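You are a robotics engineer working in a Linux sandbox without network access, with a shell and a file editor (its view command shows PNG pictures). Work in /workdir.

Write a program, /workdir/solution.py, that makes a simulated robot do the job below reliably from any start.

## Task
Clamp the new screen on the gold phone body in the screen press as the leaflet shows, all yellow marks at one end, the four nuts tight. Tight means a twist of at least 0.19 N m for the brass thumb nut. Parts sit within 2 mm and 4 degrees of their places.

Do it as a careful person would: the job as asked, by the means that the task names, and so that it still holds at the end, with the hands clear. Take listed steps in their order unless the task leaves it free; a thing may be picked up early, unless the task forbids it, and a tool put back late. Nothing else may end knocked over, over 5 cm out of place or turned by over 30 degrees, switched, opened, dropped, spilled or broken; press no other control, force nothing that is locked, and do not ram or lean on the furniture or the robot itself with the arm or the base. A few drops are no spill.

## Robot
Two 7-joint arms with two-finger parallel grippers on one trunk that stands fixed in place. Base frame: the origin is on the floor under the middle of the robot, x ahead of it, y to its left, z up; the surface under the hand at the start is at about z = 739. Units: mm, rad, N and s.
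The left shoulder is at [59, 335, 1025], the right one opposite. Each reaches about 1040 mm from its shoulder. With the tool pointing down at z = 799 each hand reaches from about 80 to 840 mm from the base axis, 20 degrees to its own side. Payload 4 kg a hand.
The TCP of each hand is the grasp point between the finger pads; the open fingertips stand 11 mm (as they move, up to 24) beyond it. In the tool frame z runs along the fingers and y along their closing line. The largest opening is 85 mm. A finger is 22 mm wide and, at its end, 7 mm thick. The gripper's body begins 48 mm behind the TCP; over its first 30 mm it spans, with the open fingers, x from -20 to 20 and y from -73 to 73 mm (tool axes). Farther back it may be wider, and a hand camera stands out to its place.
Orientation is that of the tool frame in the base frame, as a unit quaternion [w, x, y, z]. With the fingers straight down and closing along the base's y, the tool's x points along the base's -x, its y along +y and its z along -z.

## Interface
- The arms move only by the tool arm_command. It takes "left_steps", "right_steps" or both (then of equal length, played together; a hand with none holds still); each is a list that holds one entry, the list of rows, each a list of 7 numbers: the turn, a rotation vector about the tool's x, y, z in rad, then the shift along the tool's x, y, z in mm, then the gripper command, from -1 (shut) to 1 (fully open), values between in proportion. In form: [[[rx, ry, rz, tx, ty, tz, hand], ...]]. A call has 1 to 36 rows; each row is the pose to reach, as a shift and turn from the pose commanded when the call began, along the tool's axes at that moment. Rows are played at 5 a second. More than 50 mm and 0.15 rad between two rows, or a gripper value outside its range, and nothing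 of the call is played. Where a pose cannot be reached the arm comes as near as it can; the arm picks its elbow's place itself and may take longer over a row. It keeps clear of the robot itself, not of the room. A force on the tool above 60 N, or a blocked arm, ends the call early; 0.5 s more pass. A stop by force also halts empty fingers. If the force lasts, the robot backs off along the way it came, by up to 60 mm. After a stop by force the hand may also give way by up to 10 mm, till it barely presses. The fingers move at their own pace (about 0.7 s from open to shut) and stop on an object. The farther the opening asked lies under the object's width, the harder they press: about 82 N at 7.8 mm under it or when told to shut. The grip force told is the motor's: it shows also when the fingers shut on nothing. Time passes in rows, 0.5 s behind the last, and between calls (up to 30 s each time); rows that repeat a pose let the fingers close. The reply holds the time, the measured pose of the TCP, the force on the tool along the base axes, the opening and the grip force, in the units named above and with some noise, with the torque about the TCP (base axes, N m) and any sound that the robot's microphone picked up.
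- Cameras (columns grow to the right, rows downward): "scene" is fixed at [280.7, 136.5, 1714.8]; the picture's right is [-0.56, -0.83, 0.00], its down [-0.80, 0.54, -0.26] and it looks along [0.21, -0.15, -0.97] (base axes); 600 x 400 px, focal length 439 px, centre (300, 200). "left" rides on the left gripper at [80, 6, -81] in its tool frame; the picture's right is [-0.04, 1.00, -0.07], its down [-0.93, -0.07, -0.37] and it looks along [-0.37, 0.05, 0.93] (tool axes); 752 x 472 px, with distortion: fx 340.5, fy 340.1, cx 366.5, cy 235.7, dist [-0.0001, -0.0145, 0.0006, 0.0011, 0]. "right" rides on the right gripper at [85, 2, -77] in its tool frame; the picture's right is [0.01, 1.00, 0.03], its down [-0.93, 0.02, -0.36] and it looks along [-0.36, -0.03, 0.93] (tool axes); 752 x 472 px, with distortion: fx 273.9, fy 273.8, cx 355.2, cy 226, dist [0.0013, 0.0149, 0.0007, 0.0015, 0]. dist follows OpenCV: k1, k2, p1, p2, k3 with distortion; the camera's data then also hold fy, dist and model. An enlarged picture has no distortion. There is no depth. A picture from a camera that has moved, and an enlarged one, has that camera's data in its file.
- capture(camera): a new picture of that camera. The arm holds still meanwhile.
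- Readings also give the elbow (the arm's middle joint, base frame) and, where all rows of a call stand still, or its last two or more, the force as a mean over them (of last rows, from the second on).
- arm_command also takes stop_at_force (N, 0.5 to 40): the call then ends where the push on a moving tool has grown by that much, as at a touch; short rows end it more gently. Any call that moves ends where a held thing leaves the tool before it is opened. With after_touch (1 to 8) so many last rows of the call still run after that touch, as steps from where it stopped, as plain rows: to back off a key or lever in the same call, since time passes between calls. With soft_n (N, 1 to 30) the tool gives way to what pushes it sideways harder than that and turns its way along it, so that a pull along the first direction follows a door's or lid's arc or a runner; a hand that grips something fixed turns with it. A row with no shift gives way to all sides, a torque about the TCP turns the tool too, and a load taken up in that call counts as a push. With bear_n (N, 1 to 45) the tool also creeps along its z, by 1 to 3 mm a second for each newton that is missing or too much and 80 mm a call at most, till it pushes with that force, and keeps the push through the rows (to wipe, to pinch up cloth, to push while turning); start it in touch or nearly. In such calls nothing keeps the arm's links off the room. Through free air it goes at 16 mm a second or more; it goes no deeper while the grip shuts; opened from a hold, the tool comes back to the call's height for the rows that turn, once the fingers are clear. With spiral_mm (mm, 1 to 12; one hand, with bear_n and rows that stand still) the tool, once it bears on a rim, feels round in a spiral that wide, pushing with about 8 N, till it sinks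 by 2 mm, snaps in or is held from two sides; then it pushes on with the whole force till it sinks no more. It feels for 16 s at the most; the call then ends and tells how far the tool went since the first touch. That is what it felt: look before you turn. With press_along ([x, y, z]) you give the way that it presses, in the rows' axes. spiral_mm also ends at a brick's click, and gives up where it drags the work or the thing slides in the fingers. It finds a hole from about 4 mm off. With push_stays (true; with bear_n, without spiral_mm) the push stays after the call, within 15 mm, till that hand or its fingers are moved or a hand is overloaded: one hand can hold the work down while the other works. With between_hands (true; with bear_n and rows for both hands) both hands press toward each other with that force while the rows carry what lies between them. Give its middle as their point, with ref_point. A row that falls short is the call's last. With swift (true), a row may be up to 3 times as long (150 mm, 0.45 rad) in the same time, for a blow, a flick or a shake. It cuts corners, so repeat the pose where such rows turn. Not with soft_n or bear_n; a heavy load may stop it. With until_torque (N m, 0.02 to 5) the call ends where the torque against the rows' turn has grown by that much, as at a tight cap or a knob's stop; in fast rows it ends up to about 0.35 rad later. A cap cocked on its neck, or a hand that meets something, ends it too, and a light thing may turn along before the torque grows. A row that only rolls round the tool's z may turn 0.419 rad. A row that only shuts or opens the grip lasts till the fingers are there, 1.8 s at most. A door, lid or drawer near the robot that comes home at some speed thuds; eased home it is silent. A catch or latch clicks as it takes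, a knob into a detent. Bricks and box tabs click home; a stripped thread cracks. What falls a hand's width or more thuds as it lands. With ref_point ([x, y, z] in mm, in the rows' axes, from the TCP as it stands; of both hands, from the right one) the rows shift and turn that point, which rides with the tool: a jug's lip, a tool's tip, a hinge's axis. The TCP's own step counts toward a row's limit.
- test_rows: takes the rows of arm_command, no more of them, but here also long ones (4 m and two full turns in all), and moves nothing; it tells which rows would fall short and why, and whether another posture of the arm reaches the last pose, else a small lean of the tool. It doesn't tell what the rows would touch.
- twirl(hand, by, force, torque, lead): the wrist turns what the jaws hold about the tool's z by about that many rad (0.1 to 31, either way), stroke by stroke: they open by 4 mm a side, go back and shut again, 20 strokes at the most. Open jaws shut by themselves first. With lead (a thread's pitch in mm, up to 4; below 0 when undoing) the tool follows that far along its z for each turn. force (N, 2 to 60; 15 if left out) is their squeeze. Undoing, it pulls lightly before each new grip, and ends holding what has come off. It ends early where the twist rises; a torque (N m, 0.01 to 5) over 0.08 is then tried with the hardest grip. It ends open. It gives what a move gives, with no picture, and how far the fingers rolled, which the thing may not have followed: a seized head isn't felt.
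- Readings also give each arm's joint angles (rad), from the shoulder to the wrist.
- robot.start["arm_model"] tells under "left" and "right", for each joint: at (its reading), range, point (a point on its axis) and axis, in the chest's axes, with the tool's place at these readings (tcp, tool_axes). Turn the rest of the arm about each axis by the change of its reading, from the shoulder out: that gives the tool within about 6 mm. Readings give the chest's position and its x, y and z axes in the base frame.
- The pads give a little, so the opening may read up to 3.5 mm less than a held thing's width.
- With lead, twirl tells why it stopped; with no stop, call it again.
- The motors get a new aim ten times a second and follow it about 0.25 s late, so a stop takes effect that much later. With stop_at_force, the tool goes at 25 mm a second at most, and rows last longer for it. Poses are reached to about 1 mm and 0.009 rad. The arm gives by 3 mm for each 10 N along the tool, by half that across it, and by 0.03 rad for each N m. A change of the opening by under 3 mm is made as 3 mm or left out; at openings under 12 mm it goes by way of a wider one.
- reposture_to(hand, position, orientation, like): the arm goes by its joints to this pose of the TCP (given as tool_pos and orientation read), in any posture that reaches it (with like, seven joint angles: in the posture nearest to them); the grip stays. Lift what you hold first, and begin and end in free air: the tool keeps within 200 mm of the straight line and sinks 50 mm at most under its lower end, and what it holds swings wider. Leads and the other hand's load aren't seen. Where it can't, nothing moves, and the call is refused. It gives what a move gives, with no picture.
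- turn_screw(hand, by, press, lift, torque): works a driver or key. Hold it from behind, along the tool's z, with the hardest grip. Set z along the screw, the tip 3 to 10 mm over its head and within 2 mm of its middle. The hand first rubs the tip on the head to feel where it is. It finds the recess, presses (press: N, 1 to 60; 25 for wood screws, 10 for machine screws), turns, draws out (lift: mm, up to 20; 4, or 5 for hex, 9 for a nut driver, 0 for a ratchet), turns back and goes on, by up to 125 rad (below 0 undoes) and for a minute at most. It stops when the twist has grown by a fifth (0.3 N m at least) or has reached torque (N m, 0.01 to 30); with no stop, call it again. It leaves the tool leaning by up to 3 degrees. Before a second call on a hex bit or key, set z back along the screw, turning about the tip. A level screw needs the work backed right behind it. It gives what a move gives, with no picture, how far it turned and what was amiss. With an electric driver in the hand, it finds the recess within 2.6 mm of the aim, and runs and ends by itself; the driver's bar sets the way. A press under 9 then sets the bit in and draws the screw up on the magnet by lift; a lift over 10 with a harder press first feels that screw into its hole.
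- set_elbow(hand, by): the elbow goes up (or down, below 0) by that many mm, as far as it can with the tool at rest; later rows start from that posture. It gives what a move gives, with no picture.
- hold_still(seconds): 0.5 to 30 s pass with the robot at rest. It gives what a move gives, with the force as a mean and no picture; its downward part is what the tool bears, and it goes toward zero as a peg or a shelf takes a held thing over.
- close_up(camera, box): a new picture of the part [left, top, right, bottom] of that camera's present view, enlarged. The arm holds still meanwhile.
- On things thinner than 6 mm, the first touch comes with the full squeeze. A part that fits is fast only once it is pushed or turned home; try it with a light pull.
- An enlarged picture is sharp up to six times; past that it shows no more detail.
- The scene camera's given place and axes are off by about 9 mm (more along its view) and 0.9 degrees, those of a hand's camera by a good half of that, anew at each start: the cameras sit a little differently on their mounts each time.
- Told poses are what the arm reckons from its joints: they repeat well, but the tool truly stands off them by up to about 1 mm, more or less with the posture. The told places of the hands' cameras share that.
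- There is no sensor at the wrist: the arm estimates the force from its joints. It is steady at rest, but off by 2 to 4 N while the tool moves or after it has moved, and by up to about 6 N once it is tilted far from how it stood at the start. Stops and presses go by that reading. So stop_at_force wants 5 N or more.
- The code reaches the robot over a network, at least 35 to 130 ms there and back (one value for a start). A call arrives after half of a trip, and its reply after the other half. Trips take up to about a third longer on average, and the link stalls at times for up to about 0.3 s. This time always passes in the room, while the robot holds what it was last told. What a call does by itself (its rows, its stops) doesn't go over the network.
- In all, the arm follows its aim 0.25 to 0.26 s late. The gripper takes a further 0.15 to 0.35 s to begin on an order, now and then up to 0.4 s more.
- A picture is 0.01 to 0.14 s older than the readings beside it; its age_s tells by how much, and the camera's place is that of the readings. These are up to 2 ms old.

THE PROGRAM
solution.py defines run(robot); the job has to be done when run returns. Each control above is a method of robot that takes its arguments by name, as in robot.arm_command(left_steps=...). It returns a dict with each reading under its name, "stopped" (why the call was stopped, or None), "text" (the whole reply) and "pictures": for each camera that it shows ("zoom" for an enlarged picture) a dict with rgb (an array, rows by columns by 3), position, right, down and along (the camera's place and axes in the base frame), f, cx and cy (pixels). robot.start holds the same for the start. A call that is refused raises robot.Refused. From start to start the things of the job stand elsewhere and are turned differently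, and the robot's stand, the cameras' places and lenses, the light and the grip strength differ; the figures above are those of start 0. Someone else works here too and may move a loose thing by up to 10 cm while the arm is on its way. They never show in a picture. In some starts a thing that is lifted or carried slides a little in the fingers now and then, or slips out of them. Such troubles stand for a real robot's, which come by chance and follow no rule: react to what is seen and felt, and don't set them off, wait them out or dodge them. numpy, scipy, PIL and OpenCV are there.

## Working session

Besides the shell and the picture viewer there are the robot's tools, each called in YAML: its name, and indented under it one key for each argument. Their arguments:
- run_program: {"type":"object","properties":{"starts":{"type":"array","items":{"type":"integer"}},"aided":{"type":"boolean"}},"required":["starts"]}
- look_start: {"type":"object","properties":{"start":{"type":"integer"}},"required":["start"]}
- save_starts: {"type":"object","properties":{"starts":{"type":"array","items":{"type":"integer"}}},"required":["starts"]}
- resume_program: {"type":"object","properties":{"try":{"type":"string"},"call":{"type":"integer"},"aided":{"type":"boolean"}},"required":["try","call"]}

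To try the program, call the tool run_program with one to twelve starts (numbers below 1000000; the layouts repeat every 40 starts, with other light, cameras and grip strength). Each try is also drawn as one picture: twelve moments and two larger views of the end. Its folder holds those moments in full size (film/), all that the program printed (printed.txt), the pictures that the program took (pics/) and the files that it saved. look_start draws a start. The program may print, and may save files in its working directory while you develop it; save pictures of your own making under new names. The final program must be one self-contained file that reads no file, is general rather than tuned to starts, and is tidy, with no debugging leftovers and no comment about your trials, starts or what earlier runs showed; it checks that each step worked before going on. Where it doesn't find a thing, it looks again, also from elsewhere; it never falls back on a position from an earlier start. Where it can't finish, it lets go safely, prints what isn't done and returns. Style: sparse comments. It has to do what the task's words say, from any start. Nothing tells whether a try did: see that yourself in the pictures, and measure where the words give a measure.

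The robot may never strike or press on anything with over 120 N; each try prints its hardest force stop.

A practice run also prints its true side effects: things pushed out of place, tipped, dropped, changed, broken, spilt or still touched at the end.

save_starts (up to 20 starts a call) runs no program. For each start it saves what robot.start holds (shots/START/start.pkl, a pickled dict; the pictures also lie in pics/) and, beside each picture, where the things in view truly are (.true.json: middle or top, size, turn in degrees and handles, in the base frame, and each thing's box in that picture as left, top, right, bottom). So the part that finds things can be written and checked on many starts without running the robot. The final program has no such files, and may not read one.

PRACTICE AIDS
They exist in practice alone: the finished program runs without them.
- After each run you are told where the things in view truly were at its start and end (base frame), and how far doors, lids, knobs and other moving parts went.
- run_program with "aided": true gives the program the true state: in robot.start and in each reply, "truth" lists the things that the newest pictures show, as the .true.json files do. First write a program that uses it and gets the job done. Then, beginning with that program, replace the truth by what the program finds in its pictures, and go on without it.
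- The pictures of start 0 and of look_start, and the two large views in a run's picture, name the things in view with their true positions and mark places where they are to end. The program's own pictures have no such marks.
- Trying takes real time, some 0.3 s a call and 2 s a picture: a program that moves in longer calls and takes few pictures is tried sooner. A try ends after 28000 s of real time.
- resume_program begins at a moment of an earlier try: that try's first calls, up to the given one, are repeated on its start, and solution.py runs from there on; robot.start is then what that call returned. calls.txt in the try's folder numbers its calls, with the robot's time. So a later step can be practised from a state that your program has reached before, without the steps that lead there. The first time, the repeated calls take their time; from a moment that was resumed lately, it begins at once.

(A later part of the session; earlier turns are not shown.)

```bash
cd /workdir/runs/002_start0; ls . pics; cat calls.txt; head -c 7000 printed.txt | tail -c 4500
```

```text
.:
calls.txt
film
film.png
pics
printed.txt
solution.py

pics:
000_left.json
000_left.png
000_right.json
000_right.png
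000_scene.json
000_scene.png
003_left.json
003_left.png
004_zoom.json
004_zoom.png
005_zoom.json
005_zoom.png
006_zoom.json
006_zoom.png
007_zoom.json
007_zoom.png
008_zoom.json
008_zoom.png
011_left.json
011_left.png
012_zoom.json
012_zoom.png
014_left.json
014_left.png
015_zoom.json
015_zoom.png
017_left.json
017_left.png
018_zoom.json
018_zoom.png
020_left.json
020_left.png
021_zoom.json
021_zoom.png
024_left.json
024_left.png
025_zoom.json
025_zoom.png
1 2.4 s arm_command
2 3.9 s arm_command
3 4.0 s capture
4 4.1 s close_up
5 4.1 s close_up
6 4.2 s close_up
7 4.3 s close_up
8 4.4 s close_up
9 5.8 s arm_command
10 5.8 s capture
11 5.9 s close_up
12 7.1 s arm_command
13 7.2 s capture
14 7.3 s close_up
15 9.0 s arm_command
16 9.1 s capture
17 9.2 s close_up
18 10.5 s arm_command
19 10.6 s capture
20 10.7 s close_up
21 13.6 s arm_command
22 13.7 s capture
23 13.7 s close_up
ening: 85.1
left_grasp_force: 0.0
left_joint angles: [-0.227, 0.456, -0.777, 1.365, 0.316, 1.447, 2.604]
left_elbow: [235.2, 378.0, 1405.0]
right_tool_pos: [401.1, -399.9, 1050.1]
right_orientation: [0.001, 0.001, 1.0, 0.001]
right_ft_force: [-0.1, -0.5, 1.1]
right_ft_torque: [-0.03, 0.03, 0.04]
right_opening: 85.1
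right_grasp_force: 0.1
right_joint angles: [-1.244, 0.469, -1.513, 1.707, 0.473, 1.421, 2.805]
right_elbow: [108.1, -509.1, 1403.1]
right joints allow a turn about the tool's z of: [6.283, -0.873]
chest position: [0.1, 0.1, 1024.8]
chest axes: [[1.0, 0.0, 0.0], [0.0, 1.0, 0.0], [0.0, 0.0, 1.0]] dict_keys([])
time: 3.9
left_tool_pos: [610.0, 26.4, 1043.0]
left_orientation: [0.245, 0.0, 0.969, -0.001]
left_ft_force: [0.1, 1.4, -0.2]
left_ft_torque: [-0.32, 0.27, -0.37]
left_opening: 85.1
left_grasp_force: 0.2
left_joint angles: [0.295, 0.569, -0.609, 1.316, 0.757, 1.068, 2.086]
left_elbow: [275.9, 271.1, 1381.1]
right_tool_pos: [401.1, -399.5, 1050.3]
right_orientation: [0.002, 0.001, 1.0, 0.001]
right_ft_force: [0.2, -0.4, 0.6]
right_ft_torque: [0.03, 0.01, 0.02]
right_opening: 85.1
right_grasp_force: 0.1
right_joint angles: [-1.244, 0.469, -1.513, 1.707, 0.473, 1.421, 2.803]
right_elbow: [108.0, -508.0, 1403.0]
left joints allow a turn about the tool's z of: [1.047, -6.283]
chest position: [0.1, 0.1, 1024.8]
chest axes: [[1.0, 0.0, 0.0], [0.0, 1.0, 0.0], [0.0, 0.0, 1.0]]
taken
1.66 times; it has an f, cx and cy of its own {'position': array([ 499.5,   33.1, 1075.7]), 'right': array([0.0038, 0.997 , 0.0779]), 'down': array([ 0.6386, -0.0623,  0.7669]), 'along': array([ 0.7694,  0.0468, -0.637 ]), 'f': 565.1, 'cx': 362.4, 'cy': 227.2, 'age_s': 0.044, 'rgb': (472, 752, 3)}
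3.12 times; it has an f, cx and cy of its own {'position': array([ 499.4,   33.3, 1075.9]), 'right': array([0.0031, 0.997 , 0.0773]), 'down': array([ 0.6381, -0.0615,  0.7674]), 'along': array([ 0.7699,  0.047 , -0.6364]), 'f': 1061.7, 'cx': 694.9, 'cy': 426.9, 'age_s': 0.047, 'rgb': (472, 752, 3)}
3.12 times; it has an f, cx and cy of its own {'position': array([ 499.4,   33.5, 1076. ]), 'right': array([0.0029, 0.9971, 0.077 ]), 'down': array([ 0.6377, -0.0612,  0.7678]), 'along': array([ 0.7702,  0.0468, -0.636 ]), 'f': 1063.6, 'cx': 4.5, 'cy': 426.8, 'age_s': 0.037, 'rgb': (472, 752, 3)}
3.12 times; it has an f, cx and cy of its own {'position': array([ 499.5,   33.6, 1075.9]), 'right': array([0.0028, 0.9971, 0.0768]), 'down': array([ 0.6376, -0.061 ,  0.7679]), 'along': array([ 0.7703,  0.0469, -0.6359]), 'f': 1063.0, 'cx': 695.2, 'cy': 18.1, 'age_s': 0.041, 'rgb': (472, 752, 3)}
3.13 times; it has an f, cx and cy of its own {'position': array([ 499.5,   33.7, 1075.9]), 'right': array([0.0027, 0.9971, 0.0767]), 'down': array([ 0.6375, -0.0609,  0.7679]), 'along': array([ 0.7703,  0.0468, -0.6358]), 'f': 1064.8, 'cx': 4.4, 'cy': 18.2, 'age_s': 0.054, 'rgb': (472, 752, 3)}
time: 5.8
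left_tool_pos: [560.9, 26.9, 893.5]
left_orientation: [0.002, 0.0, 1.0, -0.001]
left_ft_force: [1.9, -1.0, 0.2]
left_ft_torque: [0.08, 0.26, -0.27]
left_opening: 85.1
left_grasp_force: 0.0
left_joint angles: [0.23, 0.878, -0.677, 1.176, 0.532, 1.253, 2.258]
left_elbow: [374.1, 262.9, 1297.0]
right_tool_pos: [401.0, -399.5, 1050.3]
right_orientation: [0.002, 0.001, 1.0, 0.001]
right_ft_force: [0.3, 0.0, 0.7]
right_ft_torque: [-0.07, 0.02, 0.02]
right_opening: 85.1
right_grasp_force: 0.1
right_joint angles: [-1.244, 0.469, -1.513, 1.707, 0.473, 1.421, 2.803]
right_elbow: [108.0, -508.0, 1403.0]
left joints allow a turn about the tool's z of: [1.047, -6.109]
chest position: [-0.0, 0.1, 1024.8]
chest axes: [[1.0, 0.0, 0.0001], [0.0, 1.0, 0.0], [-0.0001, 0.0, 1.0]]
time: 7.1
left_tool_pos: [649.7, 28.0, 892.0]
left_orientation: [0.001, 0.0, 1.0, 0.0]
left_ft_force: [2.3, 0.5, -1.7]
left_ft_torque: [-0.35, 0.5, -0.09]
left_opening: 85.1
left_grasp_force: 0.1
left_joint angles: [0.284, 1.065, -0.642, 0.731, 0.555, 1.461, 2.443]
left_elbow: [413.0, 234.0, 1231.8]
right_tool_pos: [401.2, -399.5, 1050.2]
right_orientation: [0.002, 0.001, 1.0, 0.001]
right_ft_force: [0.2, -0.4, 0.8]
right_ft_torque: [0.02, 0.08, -0.04]
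right_opening: 85.1
right_grasp_force: 0.0
right_joint angles: [-1.244, 0.469, -1.513, 1.707, 0.473, 1.421, 2.803]
right_elbow: [108.0, -509.1, 1403.1]
left joints allow a turn about the tool's z of: [0.698, -5.934]
chest position: [0.1, 0.1, 1024.8]
chest axes: [[1.0, 0.0, 0.0], [0.0, 1.0, 0.0], [0.0, 0.0, 1.0]]
time: 9.0
left_tool_pos: [580.5, 196.8, 893
```

```bash
cd /workdir; cat > mont.py <<'E'
import sys
from PIL import Image
# mont.py out cols [r] files...
a=sys.argv[1:];out=a[0];cols=int(a[1]);a=a[2:];rot=False;sc=1
if a[0]=='r': rot=True;a=a[1:]
if a[0].startswith('s='): sc=float(a[0][2:]);a=a[1:]
ims=[Image.open(f).convert('RGB') for f in a]
if rot: ims=[i.rotate(180) for i in ims]
if sc!=1: ims=[i.resize((int(i.width*sc),int(i.height*sc)),Image.LANCZOS) for i in ims]
w=max(i.width for i in ims);h=max(i.height for i in ims)
m=Image.new('RGB',(w*cols,h*((len(ims)+cols-1)//cols)))
for k,i in enumerate(ims): m.paste(i,((k%cols)*w,(k//cols)*h))
m.save(out)
E
cd runs/002_start0/pics; python3 /workdir/mont.py /tmp/a.png 2 r 003_left.png 004_zoom.png 008_zoom.png 007_zoom.png 006_zoom.png 005_zoom.png;  python3 /workdir/mont.py /tmp/b.png 2 r 011_left.png 012_zoom.png 014_left.png 015_zoom.png 018_zoom.png 021_zoom.png 024_left.png 025_zoom.png
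```

```text
(no output)
```

View /tmp/a.png

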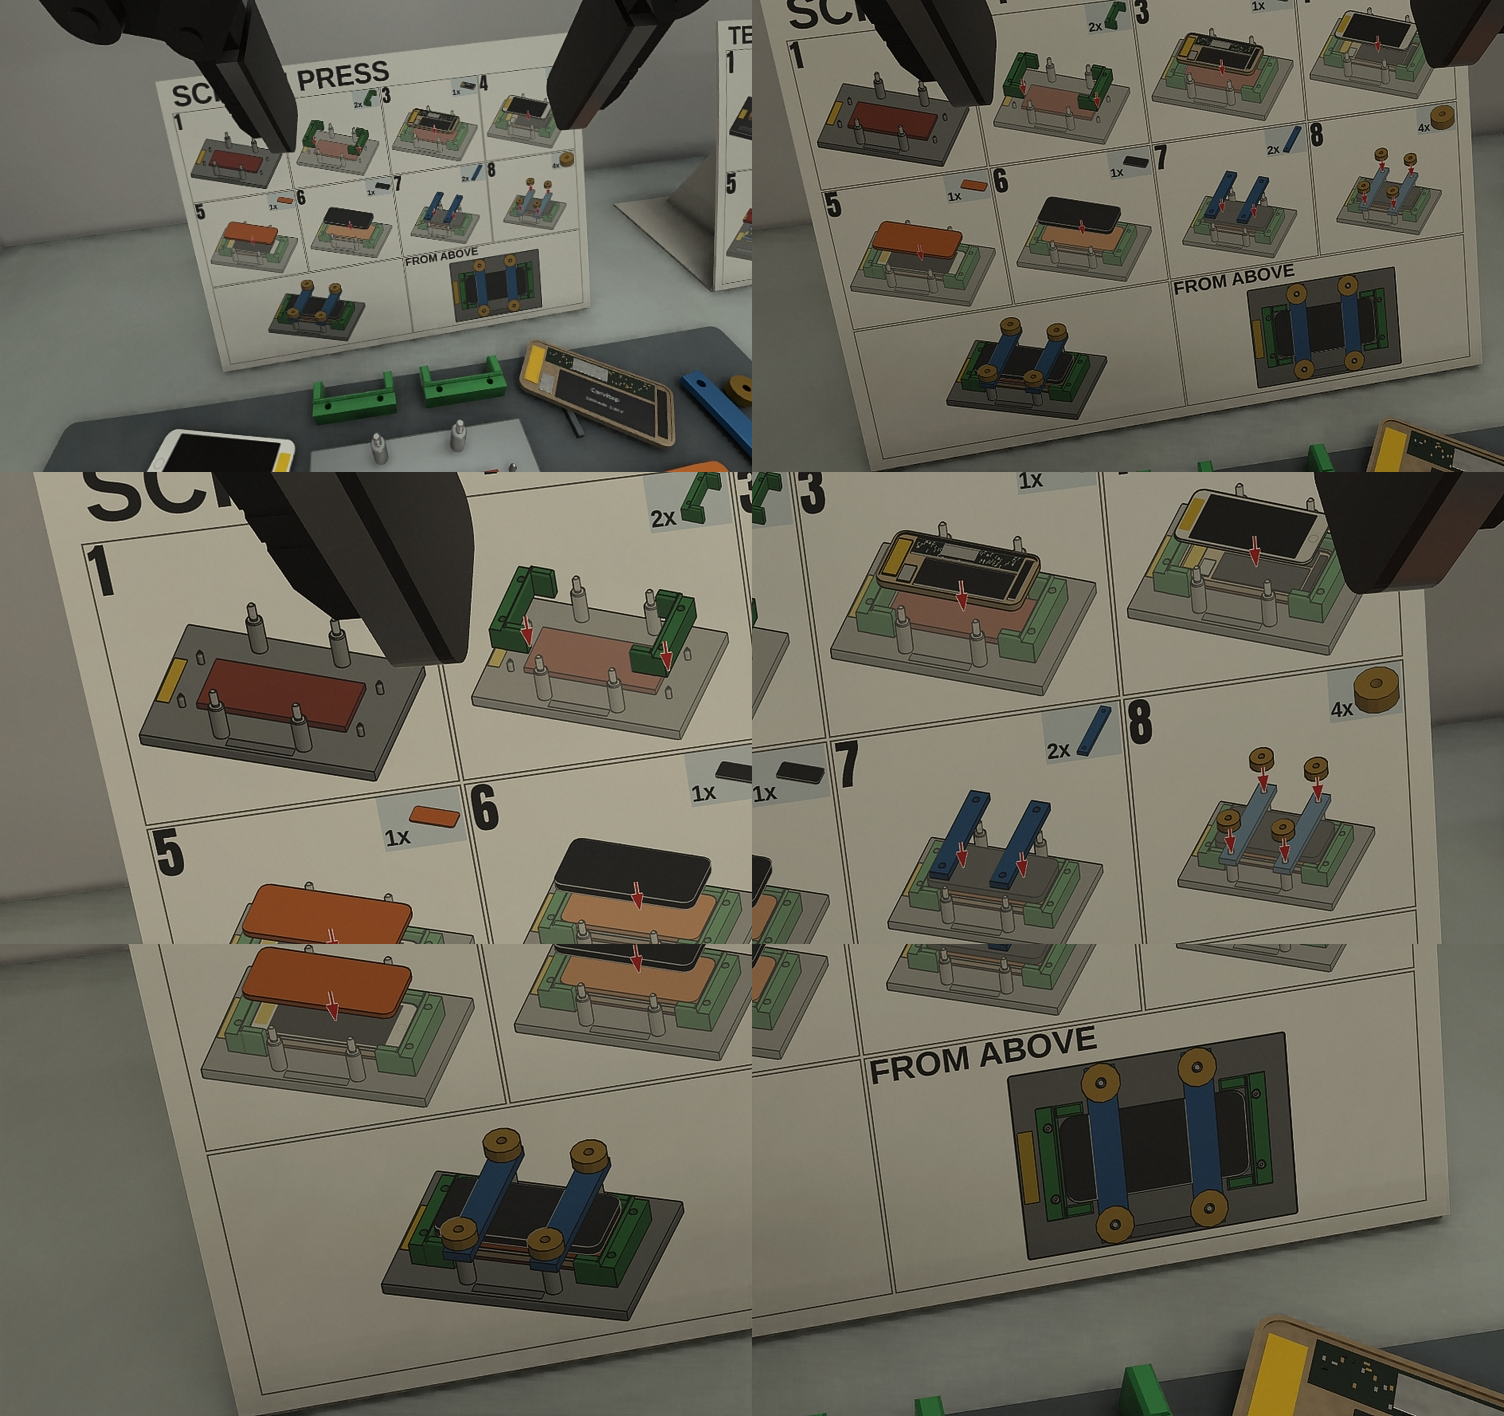

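View /tmp/b.png

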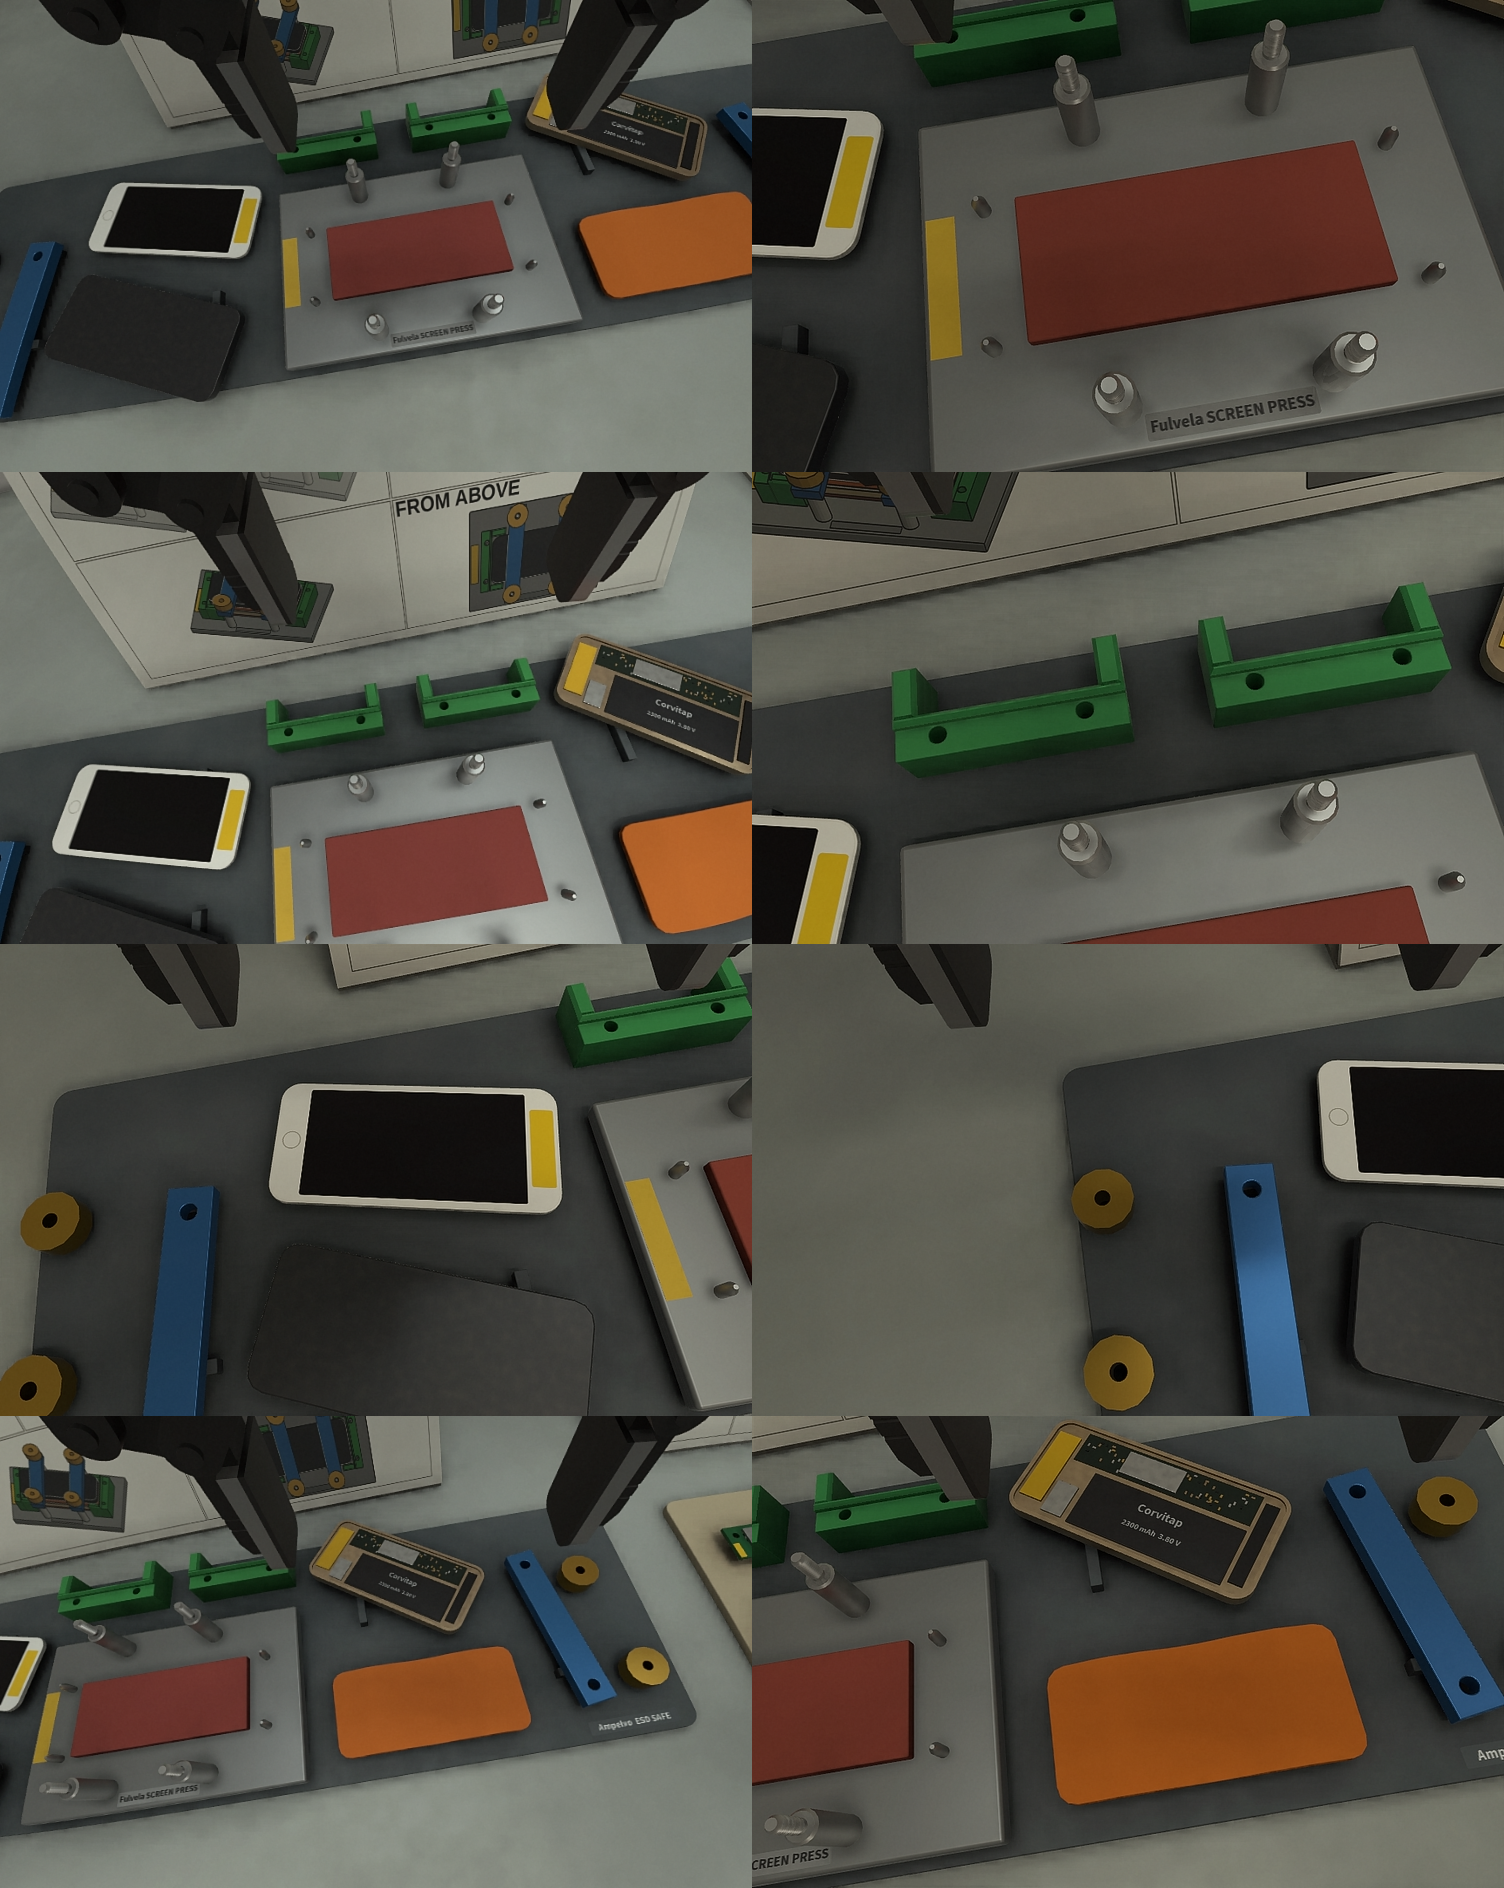

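```bash
cd /workdir; cat > summ2.py <<'E'
import json,glob,sys,numpy as np,pickle
ab={'black pressure plate':'plate','blue clamp bar':'bar','brass thumb nut':'nut','gold phone body':'body','green mould end':'mould','new white screen':'scr','orange foam pad':'foam'}
for s in range(int(sys.argv[1]),int(sys.argv[2])):
    T={}
    for c in ['scene','left','right']:
        for t in json.load(open(f'shots/{s}/pics/000_{c}.true.json'))['things']:
            T[(t['name'],tuple(t['centre']))]=t
    P=[t for t in T.values() if t['name']=='screen press'][0]
    d=pickle.load(open(f'shots/{s}/start.pkl','rb'))
    a=np.radians(P['yaw']);R=np.array([[np.cos(a),-np.sin(a)],[np.sin(a),np.cos(a)]])
    D=lambda c:'L%d/R%d'%(np.hypot(c[0]-59,c[1]-335),np.hypot(c[0]-59,c[1]+335))
    print('S',s,P['centre'],P['yaw'],P['size'][0],D(P['centre']),'f',d['pictures']['left']['f'],d['pictures']['right']['f'],d['pictures']['left']['rgb'].shape,d['pictures']['left']['model'],np.round(d['left_tool_pos']),np.round(d['right_tool_pos']))
    o=''
    for k in sorted(T):
        t=T[k]; l=R.T@(np.array(t['centre'][:2])-P['centre'][:2])
        if t['name'] in ab and t['name']!='brass thumb nut': o+=' %s(%d,%d,%d%s)%s'%(ab[t['name']],*l,(t['yaw']-P['yaw']+180)%360-180,' T%d'%t['tilt'] if t['tilt'] else '',D(t['centre']) if ab[t['name']] in('scr','mould') else '')
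        elif t['name']=='brass thumb nut' and t['tilt']: o+=' NUTTILT'
    print(o)
E
python3 summ2.py 0 20
```

```text
S 0 [560.0, 27.0, 773.0] -84.0 184.0 L588/R618 f 340.5 273.9 (472, 752, 3) radial [ 500.  212. 1058.] [ 501. -213. 1006.]
 plate(-183,-24,159) bar(-274,-5,174) bar(269,14,-171) body(167,75,-36) mould(-51,102,-90)L646/R733 mould(51,102,-90)L701/R687 scr(-170,58,167)L556/R762 foam(173,-23,0)
S 1 [682.0, -78.0, 766.0] -94.0 198.0 L747/R673 f 308.9 272.7 (472, 752, 3) radial [514. 176. 976.] [ 451. -303. 1048.]
 plate(180,61,0) bar(278,-1,-175) bar(-279,11,0) body(-182,-31,173) mould(53,100,90)L861/R746 mould(-54,100,90)L813/R788 scr(-183,57,-172)L731/R818 foam(180,-22,0)
S 2 [659.0, -98.0, 782.0] -97.0 195.0 L739/R645 f 358.6 290.6 (472, 752, 3) radial [ 536.   93. 1001.] [ 460. -290. 1026.]
 plate(177,65,-180) bar(275,29,-173) bar(-274,13,178) body(-185,-24,179) mould(52,106,-90)L858/R719 mould(-53,105,-90)L812/R763 scr(-180,62,177)L732/R796 foam(177,-23,0)
S 3 [547.0, -49.0, 785.0] -89.0 192.0 L620/R565 f 350.6 329.0 (472, 752, 3) radial [ 438.  139. 1064.] [ 419. -189. 1102.]
 plate(-182,-36,-38) bar(-277,15,5) bar(277,13,-180) body(179,61,167) mould(52,104,83)L735/R637 mould(-45,113,-86)L689/R687 scr(-178,68,-22)L589/R723 foam(178,-26,0)
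S 4 [546.0, -71.0, 782.0] -96.0 182.0 L634/R553 f 316.5 301.9 (472, 752, 3) radial [ 449.   99. 1038.] [ 478. -259. 1024.]
 plate(169,65,-162) bar(268,34,-175) bar(-283,19,19 T5) body(-166,-26,176) mould(52,100,-90)L746/R614 mould(-66,102,-88)L691/R676 scr(-179,61,-168)L613/R715 foam(177,-22,0)
S 5 [608.0, 29.0, 769.0] -93.0 186.0 L628/R658 f 307.4 300.1 (472, 752, 3) radial [ 500.  212. 1001.] [ 437. -144. 1057.]
 plate(-171,-39,-174) bar(268,3,-176) bar(-275,5,179) body(175,63,0) mould(52,106,98)L747/R721 mould(-38,102,-74)L707/R764 scr(-173,70,-15)L643/R825 foam(174,-25,0)
S 6 [547.0, 55.0, 773.0] -86.0 187.0 L562/R624 f 286.8 270.0 (472, 752, 3) radial [ 470.  273. 1086.] [ 506. -198. 1004.]
 plate(185,71,-15) bar(-274,7,-178) bar(272,16,172) body(-180,-16,166) mould(46,102,87)L673/R689 mould(-53,115,107)L638/R750 scr(-172,67,-180)L552/R785 foam(175,-24,0)
S 7 [606.0, -59.0, 772.0] -93.0 172.0 L674/R612 f 332.9 356.6 (472, 752, 3) radial [ 451.   92. 1063.] [ 492. -231. 1016.]
 plate(191,59,-20) bar(279,14,0) bar(-264,26,174 T4) body(-185,-23,171) mould(31,106,-83)L781/R694 mould(-53,106,-93)L741/R731 scr(-176,64,2)L659/R766 foam(180,-25,0)
S 8 [674.0, -59.0, 768.0] -92.0 176.0 L730/R674 f 279.3 273.6 (472, 752, 3) radial [ 526.  139. 1002.] [ 481. -254. 1024.]
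 plate(183,65,0) bar(286,17,0) bar(-286,13,0) body(-182,-45,9) mould(-57,89,-91)L783/R779 mould(40,96,-97)L834/R746 scr(-180,65,-176)L720/R823 foam(184,-23,0)
S 9 [611.0, 42.0, 773.0] -88.0 198.0 L624/R668 f 291.1 347.2 (472, 752, 3) radial [ 469.  275. 1068.] [ 525. -142.  986.]
 plate(177,61,-180) bar(-277,-7,1) bar(274,12,0) body(-176,-22,-180) mould(-51,104,90)L696/R784 mould(53,104,90)L742/R734 scr(-175,65,177)L621/R825 foam(176,-25,0)
S 10 [636.0, -18.0, 773.0] -87.0 182.0 L676/R658 f 313.8 281.7 (472, 752, 3) radial [ 500.  213. 1052.] [ 494. -228. 1003.]
 plate(-170,-32,-180) bar(-282,14,0) bar(281,13,161) body(196,68,-167) mould(70,96,-101)L795/R722 mould(-61,110,108)L741/R784 scr(-180,57,-15)L647/R800 foam(180,-24,0)
S 11 [546.0, 27.0, 768.0] -88.0 181.0 L576/R606 f 309.2 346.1 (472, 752, 3) radial [ 432.  158. 1055.] [ 559. -284.  980.]
 plate(195,66,-158) bar(-278,8,170) bar(282,12,0) body(-170,-16,-2) mould(-36,103,-104)L647/R713 mould(77,103,-92)L705/R659 scr(-179,58,-180)L553/R765 foam(182,-23,0)
S 12 [559.0, 26.0, 770.0] -85.0 171.0 L587/R616 f 315.2 297.8 (472, 752, 3) radial [ 508.  196. 1041.] [ 494. -228. 1017.]
 plate(172,64,155) bar(-267,12,11) bar(264,2,176) body(-174,-27,178) mould(58,92,84)L696/R673 mould(-69,113,-71)L649/R749 scr(-172,64,-172)L564/R768 foam(172,-23,0)
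S 13 [668.0, -46.0, 784.0] -89.0 190.0 L718/R674 f 318.3 306.0 (472, 752, 3) radial [ 421.  183. 1077.] [ 480. -255. 1017.]
 plate(-183,-39,2) bar(283,-6,-176) bar(-284,13,0) body(183,61,-178) mould(68,109,67)L848/R753 mould(-58,113,104)L789/R801 scr(-180,64,178)L698/R818 foam(182,-23,0)Traceback (most recent call last):
  File "/workdir/summ2.py", line 8, in <module>
    P=[t for t in T.values() if t['name']=='screen press'][0]
      ~~~~~~~~~~~~~~~~~~~~~~~~~~~~~~~~~~~~~~~~~~~~~~~~~~~~^^^
IndexError: list index out of range
```

```bash
cd /workdir; python3 summ2.py 15 20; cat shots/14/pics/*true.json | head -c 3000; python3 - <<'E'
from PIL import Image
im=Image.new('RGB',(1800,1200))
for i in range(12,20):
    k=i-12
    im.paste(Image.open(f'shots/{i}/pics/000_scene.png'),((k%3)*600,(k//3)*400))
im.save('/tmp/a.png')
import json
for i in range(20):
    for c in('left','right'):
        d=json.load(open(f'shots/{i}/pics/000_{c}.json'));print(i,c,d['f'],d['fy'],d['cx'],d['cy'],d['dist'],d['model']) if i<5 else None
import pickle,numpy as np
from scipy.spatial.transform import Rotation as Rot
for i in range(20):
    d=pickle.load(open(f'shots/{i}/start.pkl','rb'))
    o=[]
    for c in('left','right'):
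        q=d[c+'_orientation'];R=Rot.from_quat([*q[1:],q[0]]).as_matrix();p=d['pictures'][c]
        o+=[(R.T@(p['position']-d[c+'_tool_pos'])).round(),(R.T@p['along']).round(2),np.round(q,2)]
    print(i,*o)
E
```

```text
S 15 [630.0, -88.0, 782.0] -95.0 173.0 L710/R622 f 328.2 308.9 (472, 752, 3) radial [ 522.  152. 1017.] [ 486. -244. 1050.]
 plate(183,56,-163) bar(281,15,0) bar(-283,13,0) body(-168,-33,171) mould(52,106,-90)L828/R697 mould(-40,103,86)L783/R732 scr(-186,61,18)L692/R776 foam(181,-24,0)
S 16 [660.0, -2.0, 764.0] -91.0 174.0 L689/R687 f 268.3 325.8 (472, 752, 3) radial [ 435.  150. 1060.] [ 417. -194. 1080.]
 plate(179,49,173) bar(274,4,167) bar(-276,0,8) body(-166,-21,172) mould(37,93,-91)L789/R753 mould(-67,105,-101)L758/R812 scr(-180,58,0)L681/R837 foam(180,-23,0)
S 17 [690.0, -21.0, 775.0] -96.0 174.0 L724/R704 f 327.0 315.2 (472, 752, 3) radial [ 498.  218. 1047.] [ 429. -167. 1086.]
 plate(-174,-31,18) bar(285,26,-25) bar(-278,29,-171) body(195,75,152) mould(-48,99,-81)L800/R814 mould(80,114,114)L861/R768 scr(-181,64,2)L736/R864 foam(183,-23,0)
S 18 [641.0, 90.0, 777.0] -87.0 180.0 L631/R720 f 266.9 310.4 (472, 752, 3) radial [ 450.  304. 1072.] [ 508. -193. 1049.]
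 plate(165,75,7) bar(-276,19,-174) bar(266,30,-172) body(-175,-10,-175) mould(-66,106,-97)L706/R846 mould(45,108,-87)L749/R792 scr(-176,61,-174)L637/R875 foam(173,-24,0)
S 19 [624.0, 106.0, 781.0] -84.0 175.0 L609/R716 f 329.6 335.1 (472, 752, 3) radial [ 512.  362. 1052.] [ 515. -173. 1008.]
 plate(-170,-42,178) bar(-271,8,168) bar(268,15,0) body(184,58,-7) mould(-34,117,-70)L702/R835 mould(53,116,63)L737/R794 scr(-172,60,-11)L609/R866 foam(173,-23,0)
{"time_s": 0.0, "things": [{"name": "green mould end", "centre": [761.0, 13.0, 758.0], "size": [30.0, 74.0, 23.0], "yaw": 13.0, "tilt": 0, "foot_top_z": [747.0, 770.0], "box": [288, 366, 327, 397]}, {"name": "blue clamp bar", "centre": [687.0, 235.0, 755.0], "size": [19.0, 114.0, 8.0], "yaw": 85.0, "tilt": 7, "foot_top_z": [747.0, 764.0], "box": [425, 306, 443, 363]}, {"name": "green mould end", "centre": [761.0, -97.0, 758.0], "size": [30.0, 74.0, 23.0], "yaw": -5.0, "tilt": 0, "foot_top_z": [747.0, 770.0], "box": [208, 378, 225, 401]}, {"name": "blue clamp bar", "centre": [680.0, -320.0, 758.0], "size": [19.0, 114.0, 8.0], "yaw": 73.0, "tilt": 0, "foot_top_z": [755.0, 762.0], "box": [55, 334, 87, 395]}, {"name": "gold phone body", "centre": [730.0, -246.0, 757.0], "size": [120.0, 56.0, 7.0], "yaw": -89.0, "tilt": 7, "foot_top_z": [747.0, 768.0], "box": [85, 363, 181, 406]}, {"name": "new white screen", "centre": [728.0, 145.0, 756.0], "size": [120.0, 56.0, 3.0], "yaw": -87.0, "tilt": 0, "foot_top_z": [755.0, 758.0], "box": [340, 343, 416, 377]}, {"name": "orange foam pad", "centre": [641.0, -219.0, 755.0], "size": [119.0, 55.0, 5.0], "yaw": -90.0, "tilt": 0, "foot_top_z": [749.0, 760.0], "box": [82, 320, 178, 357]}, {"name": "black pressure plate", "centre": [649.0, 143.0, 758.0], "size": [119.0, 55.0, 8.0], "yaw": 91.0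, "tilt": 0, "foot_top_z": [755.0, 762.0], "box": [333, 303, 414, 342]}, {"name": "brass thumb nut", "centre": [628.0, 303.0, 753.0], "size": [25.0, 25.0, 14.0], "yaw": -178.0, "tilt": 0, "foot_top_z": [747.0, 760.0], "box": [469, 293, 487, 311]}, {"name": "brass thumb nut", "centre": [704.0, 315.0, 753.0], "size": [25.0, 25.0, 14.0], "yaw": 160.0, "tilt": 0, "foot_top_z": [747.0, 760.0], "box": [474, 332, 491, 348]}, {"name": "brass thumb nut", "centre": [649.0, -361.0, 753.0], "size": [25.0, 25.0, 14.0], "yaw": -175.0, "tilt": 0, "foot_top_z": [747.0, 760.0], "box": [22, 343, 48, 360]}, {"name": "brass thumb nut", "centre": [703.0, -392.0, 753.0], "size": [25.0, 25.0, 14.0], "yaw": 127.0, "tilt": 0, "foot_top_z": [747.0, 760.0], "box": [20, 372, 45, 389]}, {"name": "blue contact plate", "centre": [670.0, -493.0, 756.0], "size": [71.0, 35.0, 4.0], "yaw": -110.0, "tilt": 0, "foot_top_z": [754.0, 758.0]}, {"name": "green radio board", "centre": [740.0, -519.0, 756.0], "size": [63.0, 26.0, 4.0], "yaw": -110.0, "tilt": 0, "foot_top_z": [754.0, 758.0]}, {"name": "test fixture", "centre": [644.0, -618.0, 765.0], "size": [115.0, 89.0, 37.0], "yaw": -110.0, "tilt": 0, "foot_top_z": [746.0, 783.0]}, {"name": "beige job board", "centre": [665.0, -626.0, 748.0], "size": [354.0, 168.0, 15.0], "yaw": -110.0, "tilt": 0, "foot_top_z": [741.0, 756.0], "box": [-3, 355, 13, 424]}]}{"time_s": 0.0, "things": [{"name": "green mould end", "centre": [761.0, 13.0, 758.0], "size": [30.0, 74.0, 23.0], "yaw": 13.0, "tilt": 0, "foot_top_z": [747.0, 770.0], "box": [550, 303, 620, 334]}, {"name": "blue clamp bar", "centre": [687.0, 235.0, 755.0], "size": [190 left 340.5 340.1 366.5 235.7 [-0.0001, -0.0145, 0.0006, 0.0011, 0] radial
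0 right 273.9 273.8 355.2 226.0 [0.0013, 0.0149, 0.0007, 0.0015, 0] radial
1 left 308.9 308.4 364.6 235.6 [-0.0053, -0.0108, 0.0003, 0.0003, 0] radial
1 right 272.7 273.2 374.0 232.3 [0.0231, -0.0016, 0.0009, -0.0009, 0] radial
2 left 358.6 358.3 394.5 239.0 [-0.0098, -0.0032, 0.001, 0.0004, 0] radial
2 right 290.6 290.6 377.4 230.1 [-0.0304, 0.0151, 0.0002, -0.0011, 0] radial
3 left 350.6 351.4 357.4 246.3 [0.0003, -0.0021, 0.0008, -0.0009, 0] radial
3 right 329.0 328.9 365.3 233.3 [0.0065, -0.0004, -0.0022, 0.0012, 0] radial
4 left 316.5 316.9 387.8 241.8 [0.0132, -0.0041, -0.0001, 0.0007, 0] radial
4 right 301.9 302.2 372.3 240.0 [0.0359, -0.0152, 0.0015, -0.0016, 0] radial
0 [ 81.   7. -81.] [-0.37  0.05  0.93] [0. 0. 1. 0.] [ 84.   1. -77.] [-0.36 -0.03  0.93] [0. 0. 1. 0.]
1 [ 76.  -5. -72.] [-0.47  0.01  0.89] [0. 0. 1. 0.] [ 83.   1. -77.] [-0.5   0.05  0.86] [ 0.  0.  1. -0.]
2 [ 80.   0. -77.] [-0.37  0.05  0.93] [ 0. -0.  1.  0.] [ 81.   4. -76.] [-0.39  0.01  0.92] [0. 0. 1. 0.]
3 [ 82.   1. -75.] [-0.42 -0.04  0.91] [0. 0. 1. 0.] [ 78.  -2. -78.] [-0.49 -0.02  0.87] [0. 0. 1. 0.]
4 [ 82.   0. -80.] [-0.37 -0.07  0.93] [0. 0. 1. 0.] [ 83.   4. -78.] [-0.49  0.01  0.87] [0. 0. 1. 0.]
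5 [ 76.   4. -77.] [-0.46 -0.06  0.89] [ 0. -0.  1.  0.] [ 79.   4. -77.] [-0.47 -0.07  0.88] [0. 0. 1. 0.]
6 [ 78.   2. -81.] [-0.49 -0.01  0.87] [0. 0. 1. 0.] [ 79.   5. -80.] [-0.41 -0.03  0.91] [0. 0. 1. 0.]
7 [ 78.  -2. -79.] [-0.49  0.03  0.87] [0. 0. 1. 0.] [ 81.   5. -82.] [-0.4  -0.04  0.92] [0. 0. 1. 0.]
8 [ 84.  -2. -81.] [-0.49 -0.03  0.87] [ 0. -0.  1. -0.] [ 78.  -6. -77.] [-0.42 -0.01  0.91] [0. 0. 1. 0.]
9 [ 85.   4. -79.] [-0.4   0.01  0.92] [ 0.  0.  1. -0.] [ 80.   1. -75.] [-0.47 -0.05  0.88] [0. 0. 1. 0.]
10 [ 78.  -4. -79.] [-0.46  0.07  0.89] [0. 0. 1. 0.] [ 83.  -5. -76.] [-0.49 -0.05  0.87] [ 0. -0.  1.  0.]
11 [ 80.   6. -77.] [-0.42  0.06  0.9 ] [ 0. -0.  1.  0.] [ 78.   5. -78.] [-0.45 -0.03  0.89] [ 0. -0.  1.  0.]
12 [ 77.  -2. -75.] [-0.48  0.01  0.87] [ 0. -0.  1. -0.] [ 77.   5. -81.] [-0.43 -0.01  0.9 ] [0. 0. 1. 0.]
13 [ 79.  -2. -81.] [-0.47 -0.06  0.88] [ 0.  0.  1. -0.] [ 85.   3. -81.] [-0.47  0.02  0.88] [0. 0. 1. 0.]
14 [ 85.   2. -79.] [-0.42  0.02  0.91] [0. 0. 1. 0.] [ 77.   4. -80.] [-0.45 -0.01  0.89] [0. 0. 1. 0.]
15 [ 81.   2. -79.] [-0.42 -0.02  0.91] [ 0. -0.  1.  0.] [ 77.   5. -75.] [-0.43  0.    0.9 ] [ 0. -0.  1. -0.]
16 [ 79.   4. -78.] [-0.47 -0.07  0.88] [0. 0. 1. 0.] [ 80.  -4. -80.] [-0.51  0.04  0.86] [0. 0. 1. 0.]
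17 [ 79.   1. -79.] [-0.37 -0.05  0.93] [0. 0. 1. 0.] [ 85.  -5. -80.] [-0.36 -0.03  0.93] [0. 0. 1. 0.]
18 [ 83.   2. -78.] [-0.38  0.04  0.92] [ 0. -0.  1.  0.] [ 75.  -5. -76.] [-0.44  0.07  0.9 ] [ 0. -0.  1. -0.]
19 [ 76.   1. -68.] [-0.36  0.05  0.93] [0. 0. 1. 0.] [ 84.  -5. -81.] [-0.42  0.01  0.91] [0. 0. 1. 0.]
```

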